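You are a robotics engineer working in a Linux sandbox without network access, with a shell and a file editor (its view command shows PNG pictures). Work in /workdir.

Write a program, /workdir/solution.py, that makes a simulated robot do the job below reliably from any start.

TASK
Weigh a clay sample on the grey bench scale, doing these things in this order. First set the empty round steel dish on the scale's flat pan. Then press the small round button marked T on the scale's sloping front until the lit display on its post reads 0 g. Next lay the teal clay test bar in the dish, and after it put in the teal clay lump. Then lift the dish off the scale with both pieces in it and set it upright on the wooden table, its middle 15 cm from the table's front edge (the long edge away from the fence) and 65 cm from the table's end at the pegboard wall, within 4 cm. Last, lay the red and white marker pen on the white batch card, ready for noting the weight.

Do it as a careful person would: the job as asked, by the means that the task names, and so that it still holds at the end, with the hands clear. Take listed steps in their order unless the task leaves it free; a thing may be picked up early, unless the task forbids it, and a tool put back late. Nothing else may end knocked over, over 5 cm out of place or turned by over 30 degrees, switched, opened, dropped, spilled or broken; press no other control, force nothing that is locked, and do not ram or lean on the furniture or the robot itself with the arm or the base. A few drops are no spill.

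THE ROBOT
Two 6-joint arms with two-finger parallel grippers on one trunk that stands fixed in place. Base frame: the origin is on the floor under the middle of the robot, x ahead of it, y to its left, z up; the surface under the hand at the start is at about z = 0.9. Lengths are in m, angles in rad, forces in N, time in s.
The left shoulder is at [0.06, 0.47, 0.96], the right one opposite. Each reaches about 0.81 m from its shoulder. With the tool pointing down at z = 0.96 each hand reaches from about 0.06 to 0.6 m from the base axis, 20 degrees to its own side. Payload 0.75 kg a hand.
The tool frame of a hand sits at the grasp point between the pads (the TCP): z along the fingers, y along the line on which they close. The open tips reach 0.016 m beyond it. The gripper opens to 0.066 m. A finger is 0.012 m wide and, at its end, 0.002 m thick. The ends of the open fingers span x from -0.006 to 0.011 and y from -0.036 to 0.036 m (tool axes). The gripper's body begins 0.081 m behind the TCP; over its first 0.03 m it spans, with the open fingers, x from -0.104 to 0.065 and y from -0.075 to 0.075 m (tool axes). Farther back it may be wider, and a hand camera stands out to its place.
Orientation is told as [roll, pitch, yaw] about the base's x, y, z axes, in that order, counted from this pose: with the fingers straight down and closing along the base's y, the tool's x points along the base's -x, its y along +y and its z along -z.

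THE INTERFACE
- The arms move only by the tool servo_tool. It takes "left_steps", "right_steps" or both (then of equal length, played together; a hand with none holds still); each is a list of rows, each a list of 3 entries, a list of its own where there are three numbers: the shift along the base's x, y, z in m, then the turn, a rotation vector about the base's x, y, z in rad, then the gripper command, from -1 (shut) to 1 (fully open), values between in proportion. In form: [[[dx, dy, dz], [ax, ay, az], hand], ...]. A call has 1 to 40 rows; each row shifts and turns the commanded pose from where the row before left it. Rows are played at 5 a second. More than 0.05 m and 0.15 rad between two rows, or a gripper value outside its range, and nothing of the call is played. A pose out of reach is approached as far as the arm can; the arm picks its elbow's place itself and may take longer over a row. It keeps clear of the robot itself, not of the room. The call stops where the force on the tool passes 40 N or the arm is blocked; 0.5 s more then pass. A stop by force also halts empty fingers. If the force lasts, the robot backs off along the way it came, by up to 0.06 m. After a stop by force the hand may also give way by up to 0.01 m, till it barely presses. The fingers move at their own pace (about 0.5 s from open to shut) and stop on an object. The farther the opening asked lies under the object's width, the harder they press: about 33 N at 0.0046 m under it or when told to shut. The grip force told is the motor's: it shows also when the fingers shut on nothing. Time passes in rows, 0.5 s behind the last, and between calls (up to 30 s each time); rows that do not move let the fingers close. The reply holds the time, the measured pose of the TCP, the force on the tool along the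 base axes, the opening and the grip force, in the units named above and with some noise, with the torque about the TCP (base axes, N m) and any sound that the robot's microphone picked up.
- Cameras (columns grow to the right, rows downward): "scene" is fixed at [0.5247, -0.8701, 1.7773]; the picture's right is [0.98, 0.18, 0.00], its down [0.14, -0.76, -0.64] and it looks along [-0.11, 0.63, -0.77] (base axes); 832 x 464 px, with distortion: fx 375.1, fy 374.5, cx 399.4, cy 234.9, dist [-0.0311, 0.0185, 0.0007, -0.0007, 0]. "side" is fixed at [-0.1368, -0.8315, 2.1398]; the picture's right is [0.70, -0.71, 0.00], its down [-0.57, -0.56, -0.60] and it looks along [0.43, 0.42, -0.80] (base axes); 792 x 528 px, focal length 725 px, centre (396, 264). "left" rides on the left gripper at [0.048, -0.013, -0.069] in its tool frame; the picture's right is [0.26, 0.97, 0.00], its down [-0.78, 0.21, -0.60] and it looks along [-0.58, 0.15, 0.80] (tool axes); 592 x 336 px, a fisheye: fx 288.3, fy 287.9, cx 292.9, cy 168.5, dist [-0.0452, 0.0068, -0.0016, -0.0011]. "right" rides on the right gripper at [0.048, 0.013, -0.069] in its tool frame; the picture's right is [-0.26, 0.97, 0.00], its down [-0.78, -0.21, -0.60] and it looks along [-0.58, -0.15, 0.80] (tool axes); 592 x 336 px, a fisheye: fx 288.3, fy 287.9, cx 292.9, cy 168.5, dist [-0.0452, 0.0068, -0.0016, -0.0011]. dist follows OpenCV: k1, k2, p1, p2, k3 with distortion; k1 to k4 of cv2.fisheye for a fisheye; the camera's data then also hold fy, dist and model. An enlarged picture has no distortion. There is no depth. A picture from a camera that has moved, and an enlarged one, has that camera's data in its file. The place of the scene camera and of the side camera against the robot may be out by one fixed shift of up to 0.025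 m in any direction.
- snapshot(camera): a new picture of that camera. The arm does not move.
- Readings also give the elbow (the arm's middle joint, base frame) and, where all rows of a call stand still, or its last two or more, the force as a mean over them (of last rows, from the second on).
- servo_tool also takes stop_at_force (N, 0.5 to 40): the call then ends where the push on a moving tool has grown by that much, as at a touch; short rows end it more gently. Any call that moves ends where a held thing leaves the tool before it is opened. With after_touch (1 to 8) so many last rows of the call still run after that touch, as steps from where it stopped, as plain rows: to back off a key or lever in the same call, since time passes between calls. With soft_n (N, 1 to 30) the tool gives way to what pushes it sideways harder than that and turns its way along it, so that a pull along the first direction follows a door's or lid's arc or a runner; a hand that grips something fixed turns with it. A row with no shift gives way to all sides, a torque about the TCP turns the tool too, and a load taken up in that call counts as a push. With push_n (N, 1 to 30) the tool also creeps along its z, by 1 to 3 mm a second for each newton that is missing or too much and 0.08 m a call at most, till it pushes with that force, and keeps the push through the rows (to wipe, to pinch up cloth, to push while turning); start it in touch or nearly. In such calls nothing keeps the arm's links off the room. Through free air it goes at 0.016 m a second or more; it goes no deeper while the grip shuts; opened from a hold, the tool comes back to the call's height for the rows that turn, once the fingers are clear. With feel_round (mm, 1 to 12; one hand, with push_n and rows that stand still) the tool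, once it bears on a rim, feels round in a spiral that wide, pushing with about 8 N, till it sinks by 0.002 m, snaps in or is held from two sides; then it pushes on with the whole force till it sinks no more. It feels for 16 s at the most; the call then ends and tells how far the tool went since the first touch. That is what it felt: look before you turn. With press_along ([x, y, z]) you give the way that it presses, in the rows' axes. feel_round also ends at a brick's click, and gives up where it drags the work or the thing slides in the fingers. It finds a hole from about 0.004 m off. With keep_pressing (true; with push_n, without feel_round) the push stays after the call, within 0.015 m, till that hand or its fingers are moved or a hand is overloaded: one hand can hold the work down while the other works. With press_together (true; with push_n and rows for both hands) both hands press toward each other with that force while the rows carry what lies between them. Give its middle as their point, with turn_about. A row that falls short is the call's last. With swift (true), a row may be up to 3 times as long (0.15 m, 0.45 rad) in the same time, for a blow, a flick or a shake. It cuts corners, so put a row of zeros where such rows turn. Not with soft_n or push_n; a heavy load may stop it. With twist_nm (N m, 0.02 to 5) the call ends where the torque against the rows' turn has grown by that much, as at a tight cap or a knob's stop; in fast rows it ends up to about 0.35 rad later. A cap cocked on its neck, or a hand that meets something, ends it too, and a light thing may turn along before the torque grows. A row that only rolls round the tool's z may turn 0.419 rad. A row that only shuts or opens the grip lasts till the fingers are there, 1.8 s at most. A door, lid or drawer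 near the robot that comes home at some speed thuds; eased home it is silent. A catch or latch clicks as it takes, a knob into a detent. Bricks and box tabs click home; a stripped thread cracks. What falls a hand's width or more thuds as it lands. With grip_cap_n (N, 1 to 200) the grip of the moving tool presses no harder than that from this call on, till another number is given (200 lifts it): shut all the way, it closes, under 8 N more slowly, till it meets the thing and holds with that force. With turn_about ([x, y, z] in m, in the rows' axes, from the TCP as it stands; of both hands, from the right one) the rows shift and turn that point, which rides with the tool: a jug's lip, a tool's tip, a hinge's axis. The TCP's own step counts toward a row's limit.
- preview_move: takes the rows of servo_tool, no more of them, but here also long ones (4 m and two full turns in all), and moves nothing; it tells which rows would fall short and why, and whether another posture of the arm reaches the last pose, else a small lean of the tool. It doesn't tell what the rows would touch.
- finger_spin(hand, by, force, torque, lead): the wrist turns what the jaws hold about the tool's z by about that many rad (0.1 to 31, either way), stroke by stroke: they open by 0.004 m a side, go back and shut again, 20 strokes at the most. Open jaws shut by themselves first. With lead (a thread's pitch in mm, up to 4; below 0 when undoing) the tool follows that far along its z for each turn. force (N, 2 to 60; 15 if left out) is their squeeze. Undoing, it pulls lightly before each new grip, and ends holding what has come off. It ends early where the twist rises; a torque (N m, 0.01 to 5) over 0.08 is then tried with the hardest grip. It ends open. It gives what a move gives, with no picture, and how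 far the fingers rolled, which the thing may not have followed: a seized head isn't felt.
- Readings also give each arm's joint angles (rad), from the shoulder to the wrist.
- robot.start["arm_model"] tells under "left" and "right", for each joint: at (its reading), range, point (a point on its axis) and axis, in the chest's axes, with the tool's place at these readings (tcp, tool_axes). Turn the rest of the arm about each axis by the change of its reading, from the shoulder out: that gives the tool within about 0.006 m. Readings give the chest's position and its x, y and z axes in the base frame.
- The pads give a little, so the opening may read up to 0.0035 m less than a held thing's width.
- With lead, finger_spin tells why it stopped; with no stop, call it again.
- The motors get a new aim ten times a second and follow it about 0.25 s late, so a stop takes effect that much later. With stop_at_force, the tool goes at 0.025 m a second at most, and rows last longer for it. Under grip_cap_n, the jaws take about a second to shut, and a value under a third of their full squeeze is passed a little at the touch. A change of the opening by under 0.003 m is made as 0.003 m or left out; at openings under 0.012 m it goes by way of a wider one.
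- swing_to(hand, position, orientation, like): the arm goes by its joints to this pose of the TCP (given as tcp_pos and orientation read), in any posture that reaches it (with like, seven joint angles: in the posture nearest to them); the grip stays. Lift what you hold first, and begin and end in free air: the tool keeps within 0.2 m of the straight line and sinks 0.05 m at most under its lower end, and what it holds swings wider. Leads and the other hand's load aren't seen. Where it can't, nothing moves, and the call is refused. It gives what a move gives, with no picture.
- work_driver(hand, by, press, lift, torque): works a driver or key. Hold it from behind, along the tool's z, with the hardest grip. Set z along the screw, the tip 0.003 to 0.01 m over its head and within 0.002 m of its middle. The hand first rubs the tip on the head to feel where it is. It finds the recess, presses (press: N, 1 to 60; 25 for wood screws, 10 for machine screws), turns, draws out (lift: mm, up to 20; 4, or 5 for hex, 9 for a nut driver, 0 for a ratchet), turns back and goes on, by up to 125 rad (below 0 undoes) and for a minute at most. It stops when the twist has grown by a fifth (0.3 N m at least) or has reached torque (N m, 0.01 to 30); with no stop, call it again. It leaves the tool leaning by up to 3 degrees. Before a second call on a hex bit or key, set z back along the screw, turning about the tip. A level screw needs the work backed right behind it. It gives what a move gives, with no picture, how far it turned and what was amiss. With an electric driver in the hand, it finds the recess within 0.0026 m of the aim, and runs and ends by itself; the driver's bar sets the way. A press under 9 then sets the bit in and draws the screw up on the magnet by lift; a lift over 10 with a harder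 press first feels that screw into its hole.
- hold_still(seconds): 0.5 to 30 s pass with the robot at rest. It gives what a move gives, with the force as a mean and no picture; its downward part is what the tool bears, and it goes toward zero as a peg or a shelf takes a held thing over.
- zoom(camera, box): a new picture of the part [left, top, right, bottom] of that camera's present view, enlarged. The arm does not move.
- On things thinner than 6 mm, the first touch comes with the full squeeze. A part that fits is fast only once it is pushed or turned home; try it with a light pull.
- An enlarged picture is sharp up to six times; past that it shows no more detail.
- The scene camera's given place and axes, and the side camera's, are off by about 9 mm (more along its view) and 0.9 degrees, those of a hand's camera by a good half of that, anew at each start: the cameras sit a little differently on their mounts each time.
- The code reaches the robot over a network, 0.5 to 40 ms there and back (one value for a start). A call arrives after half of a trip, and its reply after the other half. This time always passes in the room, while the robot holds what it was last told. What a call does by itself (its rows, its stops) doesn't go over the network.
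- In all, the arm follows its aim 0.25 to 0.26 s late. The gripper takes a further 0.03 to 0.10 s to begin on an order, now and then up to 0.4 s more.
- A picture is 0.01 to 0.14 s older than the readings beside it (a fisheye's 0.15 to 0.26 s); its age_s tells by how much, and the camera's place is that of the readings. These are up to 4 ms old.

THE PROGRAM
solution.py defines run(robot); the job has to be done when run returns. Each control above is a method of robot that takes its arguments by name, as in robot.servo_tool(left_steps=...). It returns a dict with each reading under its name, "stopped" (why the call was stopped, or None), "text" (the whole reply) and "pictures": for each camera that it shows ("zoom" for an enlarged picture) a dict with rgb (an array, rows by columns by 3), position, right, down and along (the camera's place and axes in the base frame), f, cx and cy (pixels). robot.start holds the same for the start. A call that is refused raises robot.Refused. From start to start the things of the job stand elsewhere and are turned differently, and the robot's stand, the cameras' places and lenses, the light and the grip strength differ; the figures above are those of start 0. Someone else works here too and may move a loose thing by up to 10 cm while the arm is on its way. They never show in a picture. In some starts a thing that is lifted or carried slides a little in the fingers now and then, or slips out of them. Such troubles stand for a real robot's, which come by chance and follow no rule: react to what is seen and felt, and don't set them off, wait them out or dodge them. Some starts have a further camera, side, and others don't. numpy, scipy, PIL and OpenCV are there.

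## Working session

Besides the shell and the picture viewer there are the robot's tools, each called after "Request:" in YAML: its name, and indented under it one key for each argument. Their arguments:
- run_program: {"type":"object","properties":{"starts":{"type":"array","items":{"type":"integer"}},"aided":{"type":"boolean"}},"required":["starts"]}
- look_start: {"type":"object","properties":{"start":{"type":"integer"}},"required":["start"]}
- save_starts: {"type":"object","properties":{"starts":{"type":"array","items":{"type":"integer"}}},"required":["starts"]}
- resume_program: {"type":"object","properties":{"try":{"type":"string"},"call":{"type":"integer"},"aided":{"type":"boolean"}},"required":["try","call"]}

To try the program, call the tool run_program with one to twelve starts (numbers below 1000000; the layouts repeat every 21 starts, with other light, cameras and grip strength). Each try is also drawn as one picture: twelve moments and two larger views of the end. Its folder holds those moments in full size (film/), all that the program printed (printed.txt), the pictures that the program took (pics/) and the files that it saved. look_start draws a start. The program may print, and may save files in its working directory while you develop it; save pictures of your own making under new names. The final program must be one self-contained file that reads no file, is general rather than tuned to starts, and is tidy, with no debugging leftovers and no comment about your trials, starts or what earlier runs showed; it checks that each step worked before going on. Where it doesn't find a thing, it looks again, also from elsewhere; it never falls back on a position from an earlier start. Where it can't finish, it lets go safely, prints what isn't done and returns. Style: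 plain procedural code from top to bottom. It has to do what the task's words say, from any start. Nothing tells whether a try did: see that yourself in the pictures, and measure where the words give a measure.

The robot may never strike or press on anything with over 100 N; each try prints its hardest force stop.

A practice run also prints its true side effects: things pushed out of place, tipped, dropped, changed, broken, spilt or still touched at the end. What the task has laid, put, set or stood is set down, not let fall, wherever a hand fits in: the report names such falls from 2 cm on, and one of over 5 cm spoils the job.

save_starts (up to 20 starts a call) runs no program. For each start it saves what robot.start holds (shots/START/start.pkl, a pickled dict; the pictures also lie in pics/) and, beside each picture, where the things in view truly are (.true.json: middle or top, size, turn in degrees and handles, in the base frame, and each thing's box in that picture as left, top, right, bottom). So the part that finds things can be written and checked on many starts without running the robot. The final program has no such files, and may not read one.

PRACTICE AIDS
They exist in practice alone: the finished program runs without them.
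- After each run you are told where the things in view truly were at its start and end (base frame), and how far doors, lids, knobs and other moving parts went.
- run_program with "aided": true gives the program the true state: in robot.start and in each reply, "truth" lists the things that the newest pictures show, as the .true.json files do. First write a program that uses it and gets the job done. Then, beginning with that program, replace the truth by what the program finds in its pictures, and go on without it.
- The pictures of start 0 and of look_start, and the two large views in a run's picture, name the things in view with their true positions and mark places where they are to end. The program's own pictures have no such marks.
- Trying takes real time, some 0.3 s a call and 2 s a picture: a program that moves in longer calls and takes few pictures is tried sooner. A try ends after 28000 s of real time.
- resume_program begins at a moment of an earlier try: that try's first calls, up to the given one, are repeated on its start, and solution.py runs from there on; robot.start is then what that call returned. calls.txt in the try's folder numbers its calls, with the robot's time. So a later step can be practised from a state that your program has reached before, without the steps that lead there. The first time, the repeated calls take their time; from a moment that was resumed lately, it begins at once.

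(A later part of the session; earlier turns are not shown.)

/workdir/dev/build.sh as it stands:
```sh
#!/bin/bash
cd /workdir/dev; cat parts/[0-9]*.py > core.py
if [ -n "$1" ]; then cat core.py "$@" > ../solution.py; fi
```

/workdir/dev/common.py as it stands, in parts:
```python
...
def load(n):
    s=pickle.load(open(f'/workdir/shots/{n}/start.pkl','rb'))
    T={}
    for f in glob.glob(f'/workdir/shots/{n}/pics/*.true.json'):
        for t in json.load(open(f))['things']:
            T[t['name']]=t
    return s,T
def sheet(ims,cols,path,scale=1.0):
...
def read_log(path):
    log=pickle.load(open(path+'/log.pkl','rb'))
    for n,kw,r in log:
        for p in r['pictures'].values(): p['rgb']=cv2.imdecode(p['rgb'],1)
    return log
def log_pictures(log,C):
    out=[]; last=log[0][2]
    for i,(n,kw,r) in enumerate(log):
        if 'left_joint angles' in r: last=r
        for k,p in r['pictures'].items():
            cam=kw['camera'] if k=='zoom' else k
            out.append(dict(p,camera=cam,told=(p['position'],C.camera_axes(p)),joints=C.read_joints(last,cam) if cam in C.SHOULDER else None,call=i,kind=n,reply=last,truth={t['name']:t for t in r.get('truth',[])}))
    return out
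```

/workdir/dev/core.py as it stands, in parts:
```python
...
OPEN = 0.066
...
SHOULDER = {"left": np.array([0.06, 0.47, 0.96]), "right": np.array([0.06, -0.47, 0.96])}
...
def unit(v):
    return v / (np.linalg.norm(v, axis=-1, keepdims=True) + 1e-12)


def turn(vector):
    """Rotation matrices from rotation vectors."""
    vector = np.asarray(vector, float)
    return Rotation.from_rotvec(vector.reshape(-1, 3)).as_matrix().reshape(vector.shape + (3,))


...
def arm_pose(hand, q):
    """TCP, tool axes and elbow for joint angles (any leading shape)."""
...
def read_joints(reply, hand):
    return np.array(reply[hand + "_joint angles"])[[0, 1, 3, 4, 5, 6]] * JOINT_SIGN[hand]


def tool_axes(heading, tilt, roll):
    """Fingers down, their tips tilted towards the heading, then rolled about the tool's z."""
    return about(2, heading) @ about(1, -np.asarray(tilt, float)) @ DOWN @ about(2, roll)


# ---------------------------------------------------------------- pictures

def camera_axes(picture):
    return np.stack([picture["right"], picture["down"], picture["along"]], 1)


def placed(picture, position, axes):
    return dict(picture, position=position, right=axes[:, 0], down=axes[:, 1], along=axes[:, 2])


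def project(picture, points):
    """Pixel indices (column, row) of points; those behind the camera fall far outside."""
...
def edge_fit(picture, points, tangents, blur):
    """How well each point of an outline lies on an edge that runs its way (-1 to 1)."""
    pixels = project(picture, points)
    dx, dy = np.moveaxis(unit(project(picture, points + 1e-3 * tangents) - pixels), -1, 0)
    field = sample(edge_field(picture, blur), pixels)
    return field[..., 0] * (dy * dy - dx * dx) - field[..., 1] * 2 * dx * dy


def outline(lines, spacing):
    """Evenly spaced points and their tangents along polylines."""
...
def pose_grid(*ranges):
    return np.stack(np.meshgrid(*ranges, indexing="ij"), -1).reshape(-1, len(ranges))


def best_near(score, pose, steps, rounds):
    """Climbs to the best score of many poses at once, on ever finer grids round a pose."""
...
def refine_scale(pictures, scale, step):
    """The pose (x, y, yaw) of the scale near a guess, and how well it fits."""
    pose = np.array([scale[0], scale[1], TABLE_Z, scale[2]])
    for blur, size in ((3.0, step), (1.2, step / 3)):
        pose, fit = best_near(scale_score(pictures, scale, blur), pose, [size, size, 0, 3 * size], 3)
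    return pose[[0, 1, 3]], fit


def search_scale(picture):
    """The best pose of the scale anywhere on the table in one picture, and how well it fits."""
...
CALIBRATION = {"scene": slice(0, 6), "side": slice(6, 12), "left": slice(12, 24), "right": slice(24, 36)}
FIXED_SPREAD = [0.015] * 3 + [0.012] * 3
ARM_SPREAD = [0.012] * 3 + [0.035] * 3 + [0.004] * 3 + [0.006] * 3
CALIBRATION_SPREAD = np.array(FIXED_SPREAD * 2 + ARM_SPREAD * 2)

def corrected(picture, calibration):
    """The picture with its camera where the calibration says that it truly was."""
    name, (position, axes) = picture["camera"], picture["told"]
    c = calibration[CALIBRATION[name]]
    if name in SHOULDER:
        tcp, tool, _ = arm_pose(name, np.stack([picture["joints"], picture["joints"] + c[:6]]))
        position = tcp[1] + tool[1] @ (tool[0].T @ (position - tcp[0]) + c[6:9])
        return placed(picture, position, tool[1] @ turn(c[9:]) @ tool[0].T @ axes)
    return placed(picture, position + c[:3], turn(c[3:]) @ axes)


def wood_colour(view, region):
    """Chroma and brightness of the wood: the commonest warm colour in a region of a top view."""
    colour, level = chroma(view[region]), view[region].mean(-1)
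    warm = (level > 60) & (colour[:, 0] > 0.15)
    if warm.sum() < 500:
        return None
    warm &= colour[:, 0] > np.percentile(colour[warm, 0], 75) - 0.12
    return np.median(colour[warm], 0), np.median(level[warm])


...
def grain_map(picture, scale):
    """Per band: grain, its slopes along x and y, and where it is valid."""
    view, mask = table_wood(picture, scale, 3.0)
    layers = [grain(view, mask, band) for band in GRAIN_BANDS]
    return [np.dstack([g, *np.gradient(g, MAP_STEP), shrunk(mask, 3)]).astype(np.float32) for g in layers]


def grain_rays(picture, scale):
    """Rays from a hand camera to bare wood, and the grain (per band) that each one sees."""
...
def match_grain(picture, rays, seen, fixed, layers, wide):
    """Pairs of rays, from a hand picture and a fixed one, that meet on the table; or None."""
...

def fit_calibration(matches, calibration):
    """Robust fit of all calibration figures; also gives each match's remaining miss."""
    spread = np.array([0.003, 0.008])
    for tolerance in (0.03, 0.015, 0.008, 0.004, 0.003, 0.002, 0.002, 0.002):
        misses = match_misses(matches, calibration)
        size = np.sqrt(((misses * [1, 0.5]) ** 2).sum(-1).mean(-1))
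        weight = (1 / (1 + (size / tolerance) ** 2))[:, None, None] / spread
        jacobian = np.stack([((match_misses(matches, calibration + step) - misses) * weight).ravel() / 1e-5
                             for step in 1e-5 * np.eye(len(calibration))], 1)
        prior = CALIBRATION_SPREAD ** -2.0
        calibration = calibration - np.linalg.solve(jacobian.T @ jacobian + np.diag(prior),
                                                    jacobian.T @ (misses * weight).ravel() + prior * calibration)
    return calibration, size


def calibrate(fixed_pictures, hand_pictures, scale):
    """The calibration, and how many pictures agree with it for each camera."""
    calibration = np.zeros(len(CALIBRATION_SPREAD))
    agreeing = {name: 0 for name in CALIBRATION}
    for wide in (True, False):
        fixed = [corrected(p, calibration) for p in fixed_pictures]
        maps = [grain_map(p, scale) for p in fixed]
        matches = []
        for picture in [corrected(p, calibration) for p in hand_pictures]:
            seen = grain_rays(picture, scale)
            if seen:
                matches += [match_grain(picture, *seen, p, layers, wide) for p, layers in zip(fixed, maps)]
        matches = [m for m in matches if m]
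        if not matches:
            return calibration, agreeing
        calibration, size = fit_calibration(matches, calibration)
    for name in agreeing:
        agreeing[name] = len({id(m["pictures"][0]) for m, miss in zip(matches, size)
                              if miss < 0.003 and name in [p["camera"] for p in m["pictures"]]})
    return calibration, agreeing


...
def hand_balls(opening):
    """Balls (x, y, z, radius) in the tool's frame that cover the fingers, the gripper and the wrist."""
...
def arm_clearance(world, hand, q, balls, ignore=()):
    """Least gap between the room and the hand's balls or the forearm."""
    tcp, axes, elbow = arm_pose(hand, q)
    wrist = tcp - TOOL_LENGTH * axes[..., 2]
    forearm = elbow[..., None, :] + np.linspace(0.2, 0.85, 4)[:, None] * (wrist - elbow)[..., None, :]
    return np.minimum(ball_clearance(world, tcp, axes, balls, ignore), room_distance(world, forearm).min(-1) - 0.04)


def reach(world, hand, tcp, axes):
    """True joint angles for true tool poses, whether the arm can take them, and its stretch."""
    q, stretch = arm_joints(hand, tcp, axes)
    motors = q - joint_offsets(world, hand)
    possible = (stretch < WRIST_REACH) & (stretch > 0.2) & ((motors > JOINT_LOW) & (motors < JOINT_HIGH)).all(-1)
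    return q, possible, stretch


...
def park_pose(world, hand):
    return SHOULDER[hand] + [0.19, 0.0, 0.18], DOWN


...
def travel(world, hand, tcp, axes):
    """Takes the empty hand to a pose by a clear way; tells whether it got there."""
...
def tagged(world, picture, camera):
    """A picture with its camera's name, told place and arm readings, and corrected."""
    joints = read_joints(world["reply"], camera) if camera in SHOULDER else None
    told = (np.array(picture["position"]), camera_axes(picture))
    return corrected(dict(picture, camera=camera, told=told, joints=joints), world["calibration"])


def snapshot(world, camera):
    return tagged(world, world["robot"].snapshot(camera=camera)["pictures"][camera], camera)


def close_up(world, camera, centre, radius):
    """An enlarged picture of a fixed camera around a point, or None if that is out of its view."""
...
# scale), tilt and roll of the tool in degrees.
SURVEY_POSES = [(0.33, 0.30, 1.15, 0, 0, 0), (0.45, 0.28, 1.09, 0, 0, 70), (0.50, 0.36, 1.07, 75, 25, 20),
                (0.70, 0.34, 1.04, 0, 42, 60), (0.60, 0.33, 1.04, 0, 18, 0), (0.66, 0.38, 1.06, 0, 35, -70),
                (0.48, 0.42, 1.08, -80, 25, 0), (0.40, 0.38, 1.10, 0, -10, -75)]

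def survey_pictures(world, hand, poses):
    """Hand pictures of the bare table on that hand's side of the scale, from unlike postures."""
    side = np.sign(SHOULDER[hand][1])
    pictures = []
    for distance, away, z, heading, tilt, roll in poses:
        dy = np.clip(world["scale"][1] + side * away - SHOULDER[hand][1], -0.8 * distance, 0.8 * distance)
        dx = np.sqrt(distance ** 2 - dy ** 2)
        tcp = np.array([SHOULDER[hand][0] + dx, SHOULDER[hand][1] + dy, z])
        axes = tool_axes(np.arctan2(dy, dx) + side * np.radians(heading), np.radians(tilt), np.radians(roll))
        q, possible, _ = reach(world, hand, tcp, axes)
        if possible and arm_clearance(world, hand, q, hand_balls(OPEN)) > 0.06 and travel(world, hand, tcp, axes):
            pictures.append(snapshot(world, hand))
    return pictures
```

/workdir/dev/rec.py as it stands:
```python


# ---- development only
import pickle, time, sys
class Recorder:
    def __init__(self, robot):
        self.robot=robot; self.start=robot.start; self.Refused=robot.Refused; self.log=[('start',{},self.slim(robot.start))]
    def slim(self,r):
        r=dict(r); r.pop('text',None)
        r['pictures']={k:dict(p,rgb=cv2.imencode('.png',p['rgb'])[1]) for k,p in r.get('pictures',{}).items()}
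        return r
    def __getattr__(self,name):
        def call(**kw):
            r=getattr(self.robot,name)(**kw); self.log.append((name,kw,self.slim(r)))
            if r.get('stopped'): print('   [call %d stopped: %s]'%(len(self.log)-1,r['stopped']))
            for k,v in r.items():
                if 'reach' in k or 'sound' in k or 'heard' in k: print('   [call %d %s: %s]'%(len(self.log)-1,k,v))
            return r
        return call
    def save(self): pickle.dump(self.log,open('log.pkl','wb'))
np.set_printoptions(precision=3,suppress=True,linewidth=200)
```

View /workdir/view/a.png

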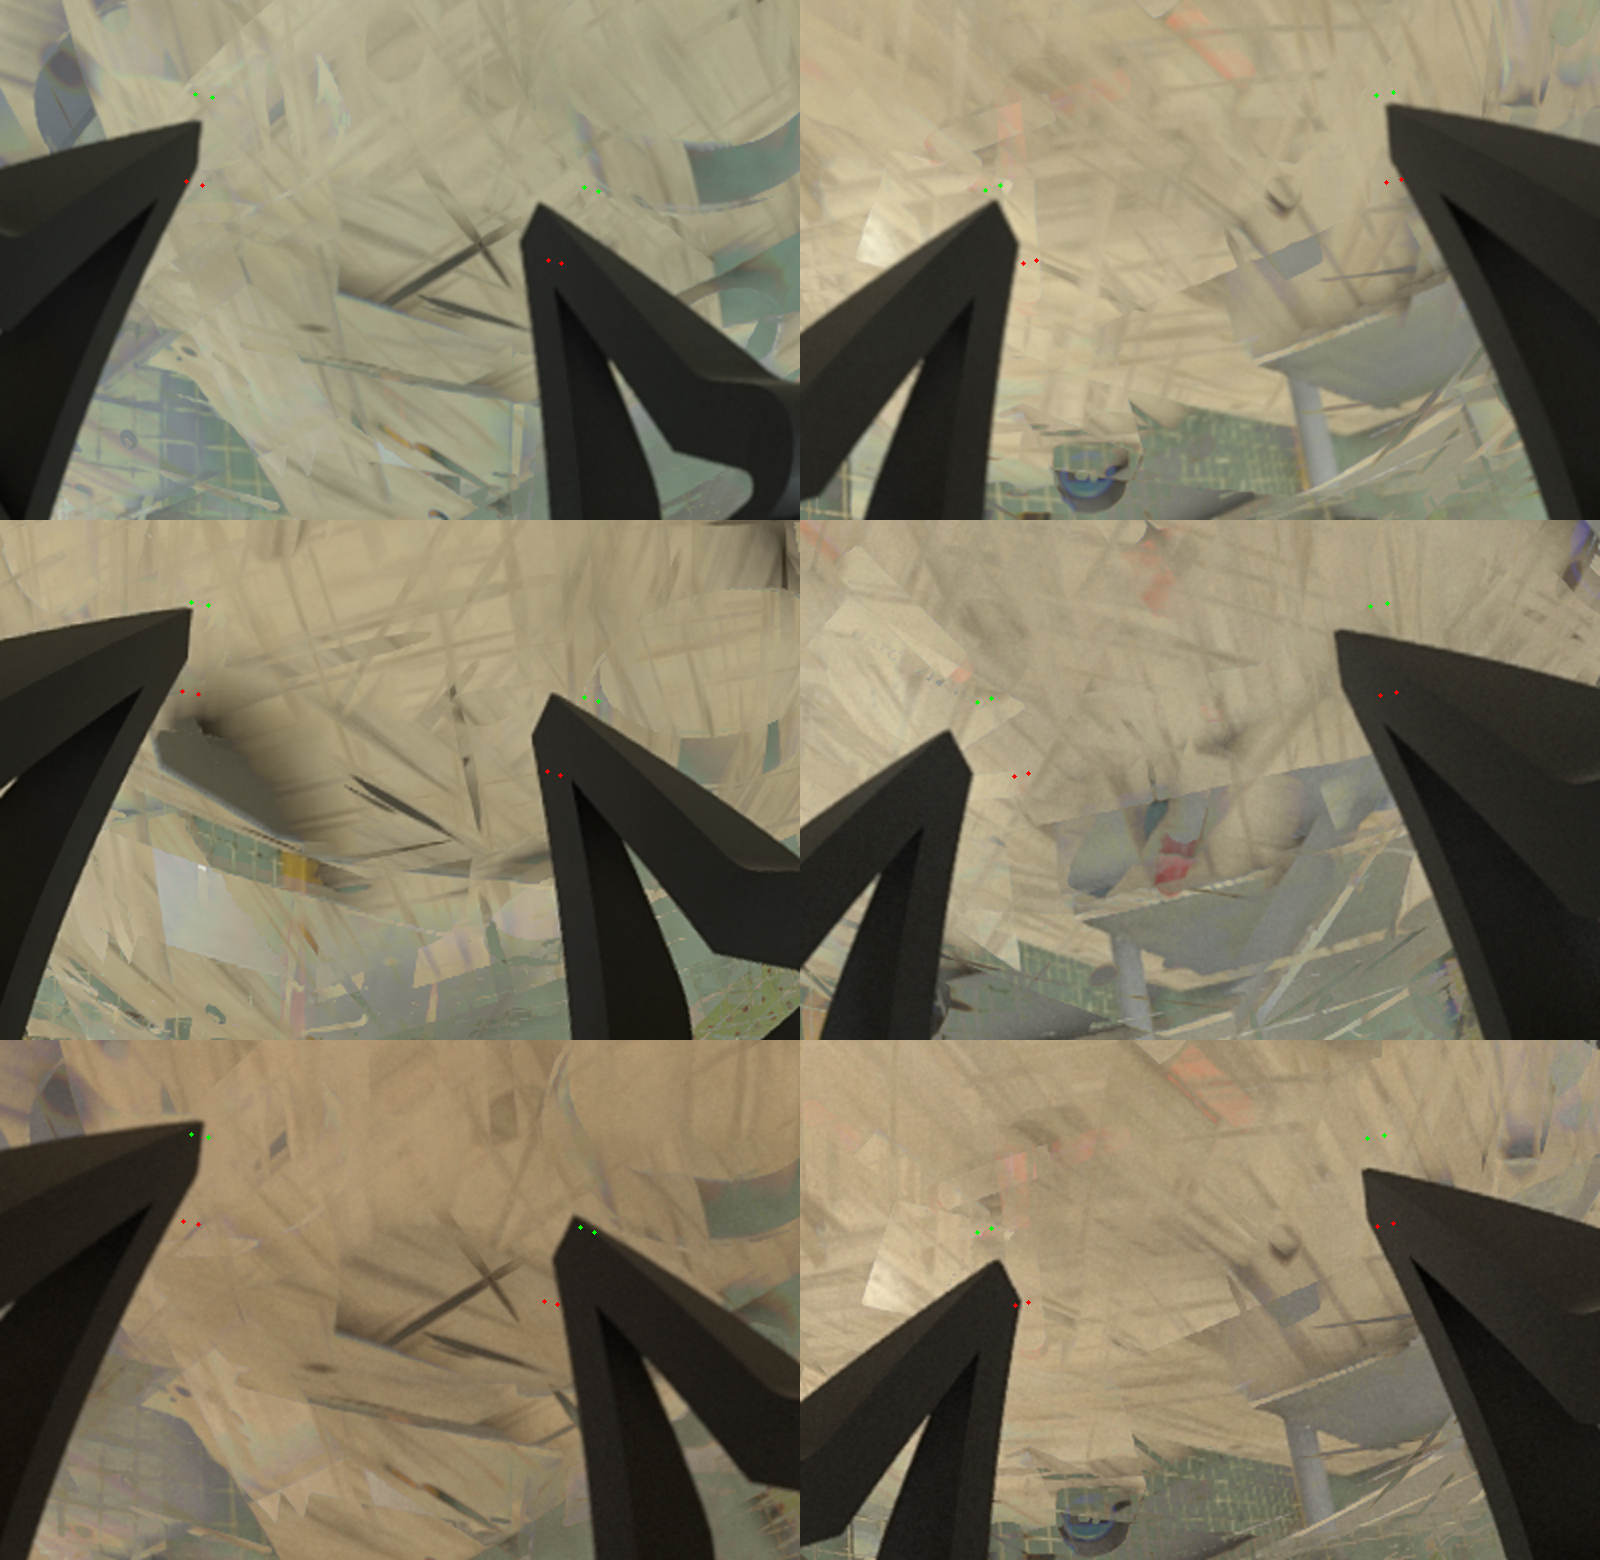

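```bash
cd /workdir/dev; cat > t16.py <<'E'
from common import *
import core as C
pics=[]
for n in range(40):
    s,T=load(n)
    for h in ('left','right'):
        p=dict(s['pictures'][h],cache={}); tcp,ax,_=C.arm_pose(h,C.read_joints(s,h))
        p=C.placed(p,ax.T@(p['position']-tcp),ax.T@C.camera_axes(p)); p['side']=np.sign(p['position'][1]); p['n']=n
        pics.append(p)
print(np.mean([p['position']*[1,p['side'],1] for p in pics],0),np.std([p['position']*[1,p['side'],1] for p in pics],0))
par=dict(y=0.033,z=0.016,x0=-0.005,x1=0.006,nb=-0.02,nf=0.024,fb=-0.02,ff=0.024)
def pts(g,side):
    g=type('P',(),g); P=[];Tn=[]
    for y,b,f in ((side*g.y,g.nb,g.nf),(-side*g.y,g.fb,g.ff)):
        line=np.array([(b,y,-0.02),(g.x0,y,g.z),(g.x1,y,g.z),(f,y,-0.02)])
        for a,b in zip(line[:-1],line[1:]):
            P+=list(a+(np.arange(12)[:,None]+.5)/12*(b-a)); Tn+=[C.unit(b-a)]*12
    return np.array(P),np.array(Tn)
def sc(p,g,blur,sh):
    P,Tn=pts(g,p['side']); return C.edge_fit(p,P-sh[:,None,:],Tn,blur).mean(-1)
r=np.arange(-0.012,0.0121,0.002); G=C.pose_grid(r,r,r)
for it,blur in enumerate((5,4,3,2,1.2,1.2)):
    for p in pics:
        p['cache']={k:v for k,v in p['cache'].items() if k[1]==blur}
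        g0=G[sc(p,par,blur,G).argmax()] if it<3 else p['off']
        p['off'],p['fit']=C.best_near(lambda ps:sc(p,par,blur,ps),g0,[0.001]*3,4)
    O=np.array([p['off']*[1,p['side'],1] for p in pics]); print('mean off mm',O.mean(0)*1000,O.std(0)*1000,np.min([p['fit'] for p in pics]))
    for k in ('x0','x1','nb','nf','fb','ff'):
        vals=par[k]+np.arange(-5,6)*0.0002*blur
        s=[np.mean([sc(p,dict(par,**{k:v}),blur,p['off'][None])[0] for p in pics]) for v in vals]
        par[k]=round(float(vals[np.argmax(s)]),4)
    print(par,max(s))
ims=[]
for p in pics[10:14]:
    P,Tn=pts(par,p['side']); im=p['rgb'].copy()
    for u in C.project(p,P-p['off']): cv2.circle(im,tuple(int(round(x)) for x in u),1,(255,0,0),-1)
    ims.append(im)
sheet(ims,2,'/workdir/view/a.png')
E
time python3 t16.py
```

```text
[ 0.048  0.013 -0.069] [0.001 0.001 0.   ]
mean off mm [-3.383 -0.842  5.417] [5.021 3.854 6.96 ] 0.11462347717631115
{'y': 0.033, 'z': 0.016, 'x0': -0.004, 'x1': 0.006, 'nb': -0.015, 'nf': 0.023, 'fb': -0.015, 'ff': 0.02} 0.22070707059220984
mean off mm [-2.412 -0.432  2.202] [4.549 3.546 4.972] 0.20188799177143432
{'y': 0.033, 'z': 0.016, 'x0': -0.0024, 'x1': 0.006, 'nb': -0.011, 'nf': 0.0206, 'fb': -0.0126, 'ff': 0.0184} 0.35029218424892034
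mean off mm [-2.198 -0.376  0.638] [4.436 3.558 5.211] 0.22849194976760234
{'y': 0.033, 'z': 0.016, 'x0': -0.003, 'x1': 0.006, 'nb': -0.0086, 'nf': 0.0206, 'fb': -0.0114, 'ff': 0.0184} 0.4794815252227198
mean off mm [-2.027 -0.281  0.089] [4.445 3.568 5.238] 0.29611245401226527
{'y': 0.033, 'z': 0.016, 'x0': -0.0034, 'x1': 0.006, 'nb': -0.0078, 'nf': 0.0206, 'fb': -0.011, 'ff': 0.0184} 0.6348032417321493
mean off mm [-1.995 -0.237 -0.126] [4.482 3.578 5.273] 0.36162863467065226
{'y': 0.033, 'z': 0.016, 'x0': -0.0034, 'x1': 0.0062, 'nb': -0.0076, 'nf': 0.0204, 'fb': -0.0112, 'ff': 0.0182} 0.7826899989639182
mean off mm [-1.99  -0.205 -0.141] [4.462 3.581 5.285] 0.3651536337813984
{'y': 0.033, 'z': 0.016, 'x0': -0.0034, 'x1': 0.0062, 'nb': -0.0074, 'nf': 0.0204, 'fb': -0.0112, 'ff': 0.0182} 0.7838677721568235
real	0m20.427s
user	0m19.958s
sys	0m0.853s
```

View /workdir/view/a.png

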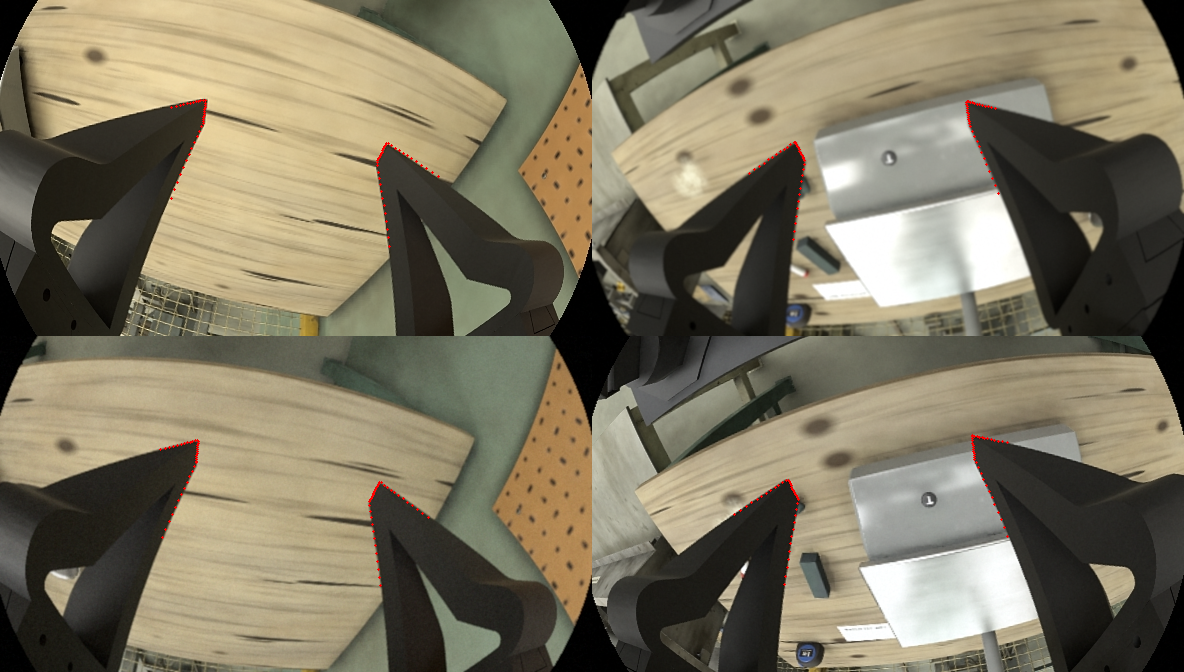

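```bash
cd /workdir/dev; python3 - <<'E'
s=open('parts/30_cal.py').read()
s=s.replace('''ARM_SPREAD = [0.012] * 3 + [0.035] * 3 + [0.004] * 3 + [0.006] * 3
''','''ARM_SPREAD = [0.012] * 3 + [0.035] * 3 + [0.0007] * 3 + [0.006] * 3
FINGER_TIP = np.array([0.003, 0.0, 0.016])
''')
s=s.replace('''        position = tcp[1] + tool[1] @ (tool[0].T @ (position - tcp[0]) + c[6:9])
''','''        from_tip = tool[0].T @ (position - tcp[0]) + c[6:9] - FINGER_TIP
        position = tcp[1] + tool[1] @ (FINGER_TIP + turn(c[9:]) @ from_tip)
''')
s=s.replace('''def wood_colour(view''','''def mount_shift(pictures):
    """How far a hand camera sits from its told place, by the outline of the open fingers in its pictures."""
    tcp, tool, _ = arm_pose(pictures[0]["camera"], pictures[0]["joints"])
    position, axes = pictures[0]["told"]
    still = dict(pictures[0], rgb=np.median([p["rgb"] for p in pictures], 0), cache={})
    still = placed(still, tool.T @ (position - tcp), tool.T @ axes)
    near = np.sign(still["position"][1]) * OPEN / 2
    points, tangents = outline([[(back, y, -0.02), (-0.0016, y, 0.016), (0.008, y, 0.016), (front, y, -0.02)]
                                for y, back, front in ((near, -0.0056, 0.0222), (-near, -0.0094, 0.02))], 0.002)
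    shifts = pose_grid(*[np.arange(-0.016, 0.0161, 0.002)] * 3)
    shift = shifts[edge_fit(still, points - shifts[:, None], tangents, 3.5).mean(-1).argmax()]
    for blur in (2.5, 1.2):
        shift, _ = best_near(lambda s: edge_fit(still, points - s[:, None], tangents, blur).mean(-1),
                             shift, [0.0006 * blur] * 3, 4)
    return shift


def wood_colour(view''')
s=s.replace('def fit_calibration(matches, calibration):','def fit_calibration(matches, calibration, expected):')
s=s.replace('''        calibration = calibration - np.linalg.solve(jacobian.T @ jacobian + np.diag(prior),
                                                    jacobian.T @ (misses * weight).ravel() + prior * calibration)''','''        slope = jacobian.T @ (misses * weight).ravel() + prior * (calibration - expected)
        calibration = calibration - np.linalg.solve(jacobian.T @ jacobian + np.diag(prior), slope)''')
s=s.replace('''    calibration = np.zeros(len(CALIBRATION_SPREAD))
    agreeing''','''    expected = np.zeros(len(CALIBRATION_SPREAD))
    for hand in {p["camera"] for p in hand_pictures}:
        expected[CALIBRATION[hand]][6:9] = mount_shift([p for p in hand_pictures if p["camera"] == hand])
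    calibration = expected
    agreeing''')
s=s.replace('fit_calibration(matches, calibration)\n','fit_calibration(matches, calibration, expected)\n')
open('parts/30_cal.py','w').write(s)
s=open('common.py').read()
s=s.replace("call=i,kind=n","cache={},arms={h:C.read_joints(last,h) for h in C.SHOULDER},widths={h:last[h+'_width'] for h in C.SHOULDER},call=i,kind=n")
open('common.py','w').write(s)
E
./build.sh
cat > t10.py <<'E'
from common import *
import core as C, time, sys
from multiprocessing import Pool
cv2.setNumThreads(1)
def f(path):
    n=int(path.split('start')[1]); log=read_log(path); P=log_pictures(log,C); T=load(n)[1]
    fixed=[p for p in P if p['kind']=='snapshot' and p['camera'] not in C.SHOULDER]
    hands=[p for p in P if p['kind']=='snapshot' and p['camera'] in C.SHOULDER]
    t=time.time(); sc=np.r_[np.array(T['bench scale pan']['top'][:2]),0]; cal,ag=C.calibrate(fixed,hands,sc+[0.01,0,0])
    s,fit=C.refine_scale([C.corrected(p,cal) for p in [p for p in P if p['kind']=='zoom'][2:6:3]],sc,0.008)
    print(n,'%.0fs'%(time.time()-t),list(ag.values()),'L',np.round(np.degrees(cal[12:18]),1),'R',np.round(np.degrees(cal[24:30]),1),'mount',np.round(cal[18:21]*1000),np.round(cal[30:33]*1000),'scale',np.round((s-sc)*1000),flush=True)
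    pickle.dump(cal,open(path+'/cal.pkl','wb'))
Pool(2).map(f,sorted(glob.glob('/workdir/runs/005_*')),1)
E
OMP_NUM_THREADS=1 OPENBLAS_NUM_THREADS=1 python3 t10.py
```

```text
0 17s [9, 9, 5, 4] L [ 0.4  0.4 -0.3  0.6  1.8 -2.6] R [-0.2  0.2  0.2  0.8 -0.9  1.5] mount [ 0. -3. -3.] [ 4. -0. -1.] scale [ 0.  3. -6.]
1 18s [9, 8, 4, 5] L [ 0.3  0.4 -0.3  0.3  1.   1.1] R [ 0.6  0.3 -0.3  0.5 -2.1  2.4] mount [ 6.  3. -8.] [-2. -1.  3.] scale [ 2.  0. 18.]
10 17s [6, 7, 4, 3] L [-1.5  0.5 -0.2  2.1 -2.4 -3. ] R [ 0.  -0.  -0.7  0.7  0.8 -1.1] mount [ 1.  3. -5.] [-4.  5. 11.] scale [  3.   0. -17.]
12 18s [9, 8, 5, 4] L [ 0.8 -0.1  0.4 -0.4  0.9  2.1] R [ 1.9  0.   0.1 -4.8 -1.3 -2.8] mount [-1.  6. 11.] [-10.   3.   0.] scale [-1.  4. 14.]
15 17s [9, 9, 5, 4] L [ 1.   0.4 -0.5 -3.6 -2.7  0.2] R [-0.1  0.2  0.2 -2.4 -2.7  0.2] mount [5. 4. 0.] [  6.  -0. -10.] scale [ 9. -5.  1.]
20 17s [7, 9, 5, 4] L [ 1.2  0.2  0.2 -2.7  1.4  0.3] R [ 1.6  0.   0.6 -2.2 -3.3 -0.1] mount [-2. -2. -2.] [ 7. -2. -5.] scale [2. 3. 7.]
22 17s [6, 3, 3, 3] L [ 0.7  0.8 -0.   0.3  0.6  1.7] R [ 0.5  0.5 -0.4  0.5 -2.3  2.6] mount [-4.  2. -1.] [ 2. -1.  5.] scale [  0.   2. -14.]
3 19s [8, 8, 4, 4] L [-0.4 -0.2  0.4  1.7  0.2 -0.2] R [-0.7  0.   0.3  2.7 -0.8 -0.4] mount [ 1. -2. -3.] [-3. -3. 10.] scale [0. 5. 0.]
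30 19s [7, 7, 4, 5] L [-0.6  0.1  0.2  1.5 -2.1 -0.1] R [ 0.7  0.5 -0.5 -0.4 -1.4 -2.7] mount [-9.  5.  3.] [  8.  -1. -13.] scale [ 5.  4. -1.]
37 19s [8, 7, 4, 4] L [-0.3  0.2  0.  -0.6 -0.8 -4.5] R [-0.6 -0.2  0.7  0.6 -0.1  2.4] mount [ 3. -4. -1.] [-1. -4.  3.] scale [  0.  -4. -13.]
4 19s [5, 5, 3, 2] L [ 0.6  0.5  0.  -4.7 -3.2 -0.8] R [-0.3  0.2  0.3  0.3 -2.   3.6] mount [2. 1. 6.] [-3.  2.  0.] scale [  4.  -5. -14.]
5 18s [7, 7, 4, 4] L [ 0.2  0.4 -0.2 -1.9 -2.9 -2.4] R [-0.7  0.1  0.5  0.4 -0.3  1.9] mount [ 4. -2. -3.] [ 6.  1. -7.] scale [  2.  -7. -27.]
```

```bash
cd /workdir/dev; cat t8.py; cat > t17.py <<'E'
from common import *
import core as C
d=pickle.load(open('cal2.pkl','rb')); print(type(d),len(d)); 
for x in d: print(type(x),len(x), x[0].keys() if isinstance(x,list) else '')
E
python3 t17.py
```

```text
from common import *
import core as C, time
log=pickle.load(open('/workdir/runs/004_start2/out.pkl','rb'))
def tag(p,name,r=None): return dict(p,camera=name,told=(p['position'],C.camera_axes(p)),joints=C.read_joints(r,name) if r else None)
fixed=[tag(l[1]['pictures'][l[0]],l[0]) for l in log if l[0] in('scene','side')]
hands=[tag(l[1]['pictures'][l[0]],l[0],l[5]) for l in log if l[0] in('left','right')]
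np.set_printoptions(precision=2,suppress=True,linewidth=200)
for sel in (hands[:7]+hands[22:29],hands[7:14]+hands[29:36],hands):
    t=time.time(); cal,ag=C.calibrate(fixed,sel,np.array([0.51,-0.218,0])); print(time.time()-t,ag)
    for k in ('scene','side'): c=cal[C.CALIBRATION[k]]; print(k,c[:3]*1000,np.degrees(c[3:]))
    for k in ('left','right'): c=cal[C.CALIBRATION[k]]; print(k,np.degrees(c[:6]),c[6:9]*1000,np.degrees(c[9:]))
zs=[C.corrected(tag(l[1]['pictures']['zoom'],l[0][4:]),cal) for l in log if l[0].startswith('zoom')]
pickle.dump(([C.corrected(p,cal) for p in fixed],[C.corrected(p,cal) for p in hands],zs),open('cal2.pkl','wb'))
<class 'tuple'> 3
<class 'list'> 2 dict_keys(['position', 'right', 'down', 'along', 'f', 'cx', 'cy', 'fy', 'dist', 'model', 'age_s', 'rgb', 'camera', 'told', 'joints'])
<class 'list'> 44 dict_keys(['position', 'right', 'down', 'along', 'f', 'cx', 'cy', 'fy', 'dist', 'model', 'age_s', 'rgb', 'camera', 'told', 'joints'])
<class 'list'> 18 dict_keys(['position', 'right', 'down', 'along', 'f', 'cx', 'cy', 'age_s', 'rgb', 'camera', 'told', 'joints'])
```

```bash
cd /workdir/dev; cat > t17.py <<'E'
from common import *
import core as C
fixed,hands,zs=pickle.load(open('cal2.pkl','rb'))
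for p in fixed+hands+zs: p['cache']={}
T=load(2)[1]; sc=np.r_[T['bench scale pan']['top'][:2],0]
cal,ag=C.calibrate(fixed,hands,sc); print(ag)
F=[C.corrected(p,cal) for p in fixed]; maps=[C.grain_map(p,sc) for p in F]; M=[]
for p in [C.corrected(p,cal) for p in hands]:
    seen=C.grain_rays(p,sc)
    if seen: M+=[C.match_grain(p,*seen,f,l,False) for f,l in zip(F,maps)]
M=[m for m in M if m]; pickle.dump((M,cal),open('m4.pkl','wb'))
ex=np.zeros(36)
for h in C.SHOULDER: ex[C.CALIBRATION[h]][6:9]=C.mount_shift([p for p in hands if p['camera']==h]); print(h,ex[C.CALIBRATION[h]][6:9]*1000)
np.set_printoptions(precision=1)
for s in (0.0007,0.02):
    C.CALIBRATION_SPREAD[18:21]=s; C.CALIBRATION_SPREAD[30:33]=s
    c,size=C.fit_calibration(M,cal,ex); print(s,'miss',np.percentile(size,[25,50,75,90])*1000)
    for k in ('scene','side'): v=c[C.CALIBRATION[k]]; print(k,v[:3]*1000,np.degrees(v[3:]))
    for k in ('left','right'): v=c[C.CALIBRATION[k]]; print(k,np.degrees(v[:6]),v[6:9]*1000,np.degrees(v[9:]))
    print('scale',(C.refine_scale([C.corrected(p,c) for p in fixed],sc,0.008)[0]-sc)*1000)
E
python3 t17.py
```

```text
{'scene': 42, 'side': 43, 'left': 22, 'right': 22}
left [ 6.    -4.324  0.112]
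right [ 0.32   1.784 -5.412]
0.0007 miss [0.4 0.6 0.8 1.1]
scene [-18.6   7.6  -7.9] [ 0.4  0.4 -1.4]
side [-11.9   5.4  -7.3] [ 0.2  0.2 -0.1]
left [-0.8 -0.   0.2  1.8  0.3 -0.7] [ 8.2 -3.7  0.9] [-0.3  0.6 -0. ]
right [-0.9  0.  -0.   2.5  1.6 -3.1] [ 2.1  1.8 -6. ] [ 0.2 -0.3 -0.1]
scale [-4.3  0.6 -7.7]
0.02 miss [0.4 0.5 0.7 1.2]
scene [-19.    7.5  -7.8] [ 0.4  0.4 -1.4]
side [-12.2   5.6  -7.4] [ 0.2  0.2 -0.1]
left [-0.8 -0.   0.2  1.8  0.4 -0.7] [ 8.4 -3.6  1. ] [-0.3  0.5 -0. ]
right [-0.9  0.1 -0.1  2.5  1.6 -3.1] [ 2.5  1.8 -6. ] [ 0.1 -0.3 -0.1]
scale [-4.5  0.6 -7.7]
```

```bash
cd /workdir/dev; python3 - <<'E'
s=open('parts/70_survey.py').read()
a=s.index('SURVEY_POSES = '); b=s.index('def survey_pictures')
s=s[:a]+'''SURVEY_POSES = [(0.33, 0.30, 1.15, 0, 0, 0), (0.40, 0.38, 1.08, 0, -10, -75), (0.60, 0.38, 1.05, 0, 35, -70),
                (0.46, 0.42, 1.07, -70, 25, 0), (0.54, 0.33, 1.04, 0, 15, 0), (0.65, 0.34, 1.04, 0, 42, 60),
                (0.45, 0.28, 1.07, 0, 0, 80), (0.44, 0.38, 1.09, 70, 25, 20)]


'''+s[b:]
s=s.replace('np.radians(tilt), np.radians(roll))','np.radians(tilt), side * np.radians(roll))')
s=s.replace('hand_balls(OPEN)) > 0.06','hand_balls(OPEN)) > 0.05')
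open('parts/70_survey.py','w').write(s)
s=open('parts/60_move.py').read()
s=s.replace('''    joints = read_joints(world["reply"], camera) if camera in SHOULDER else None
    told = (np.array(picture["position"]), camera_axes(picture))
    return corrected(dict(picture, camera=camera, told=told, joints=joints), world["calibration"])''','''    arms = {hand: read_joints(world["reply"], hand) for hand in SHOULDER}
    widths = {hand: world["reply"][hand + "_width"] for hand in SHOULDER}
    told = (np.array(picture["position"]), camera_axes(picture))
    picture = dict(picture, camera=camera, told=told, joints=arms.get(camera), arms=arms, widths=widths, cache={})
    return corrected(picture, world["calibration"])''')
open('parts/60_move.py','w').write(s)
E
cat > exp1.py <<'E'
def run(robot):
    robot=Recorder(robot)
    try:
        T={t['name']:t for t in robot.start['truth']}
        world=dict(robot=robot,reply=robot.start,calibration=np.zeros(36),opening={'left':OPEN,'right':OPEN},clutter=[],end=0.65)
        world['fixed']={c:tagged(world,p,c) for c,p in robot.start['pictures'].items() if c not in SHOULDER}
        world['scale']=max((search_scale(p) for p in world['fixed'].values()),key=lambda f:f[1])[0]
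        for h in SHOULDER: travel(world,h,*park_pose(world,h))
        for c in world['fixed']: snapshot(world,c)
        for c in world['fixed']:
            close_up(world,c,np.array(T['steel parts dish']['centre']),0.15)
            close_up(world,c,np.array(T['clay test bar']['centre'])+[0,-0.08,0],0.22)
            close_up(world,c,np.array(T['bench scale']['centre']),0.3)
        for h in SHOULDER:
            print(h,[len(survey_pictures(world,h,[pose])) for pose in SURVEY_POSES],travel(world,h,*park_pose(world,h)))
    finally: robot.save()
E
./build.sh rec.py exp1.py; cat > t18.py <<'E'
from common import *
import core as C
for sy in (-0.3,-0.2,-0.1,0.05):
  for sx in (0.45,0.67):
    w=dict(calibration=np.zeros(36),clutter=[],end=0.65,scale=np.array([sx,sy,0])); out=[]
    for hand in C.SHOULDER:
        side=np.sign(C.SHOULDER[hand][1])
        for distance,away,z,heading,tilt,roll in C.SURVEY_POSES:
            dy = np.clip(w["scale"][1] + side * away - C.SHOULDER[hand][1], -0.8 * distance, 0.8 * distance)
            dx = np.sqrt(distance ** 2 - dy ** 2)
            tcp = np.array([C.SHOULDER[hand][0] + dx, C.SHOULDER[hand][1] + dy, z])
            axes = C.tool_axes(np.arctan2(dy, dx) + side * np.radians(heading), np.radians(tilt), side*np.radians(roll))
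            q, possible, _ = C.reach(w, hand, tcp, axes)
            out.append(int(C.arm_clearance(w, hand, q, C.hand_balls(0.066))*1000)*(1 if possible else -1))
    print(sx,sy,out)
E
python3 t18.py
```

```text
0.45 -0.3 [220, 158, 115, 151, 122, 104, 153, 166, 165, 158, 115, 151, 122, 104, 101, 166]
0.67 -0.3 [220, 158, 115, 151, 122, 104, 153, 166, 190, 158, 115, 151, 122, 104, 113, 166]
0.45 -0.2 [220, 158, 115, 151, 122, 104, 132, 166, 165, 158, 115, 151, 122, 104, 97, 166]
0.67 -0.2 [220, 158, 115, 151, 122, 104, 153, 166, 182, 158, 115, 151, 122, 104, 119, 166]
0.45 -0.1 [178, 158, 115, 151, 122, 104, 110, 166, 166, 158, 115, 151, 122, 104, 106, 166]
0.67 -0.1 [220, 158, 115, 151, 122, 104, 116, 166, 189, 158, 115, 151, 122, 104, 125, 166]
0.45 0.05 [166, 113, 108, 60, 122, 104, 120, 166, 170, 158, 115, 151, 122, 104, 114, 166]
0.67 0.05 [176, 113, 108, 60, 122, 104, 121, 166, 233, 158, 115, 151, 122, 104, 114, 166]
```

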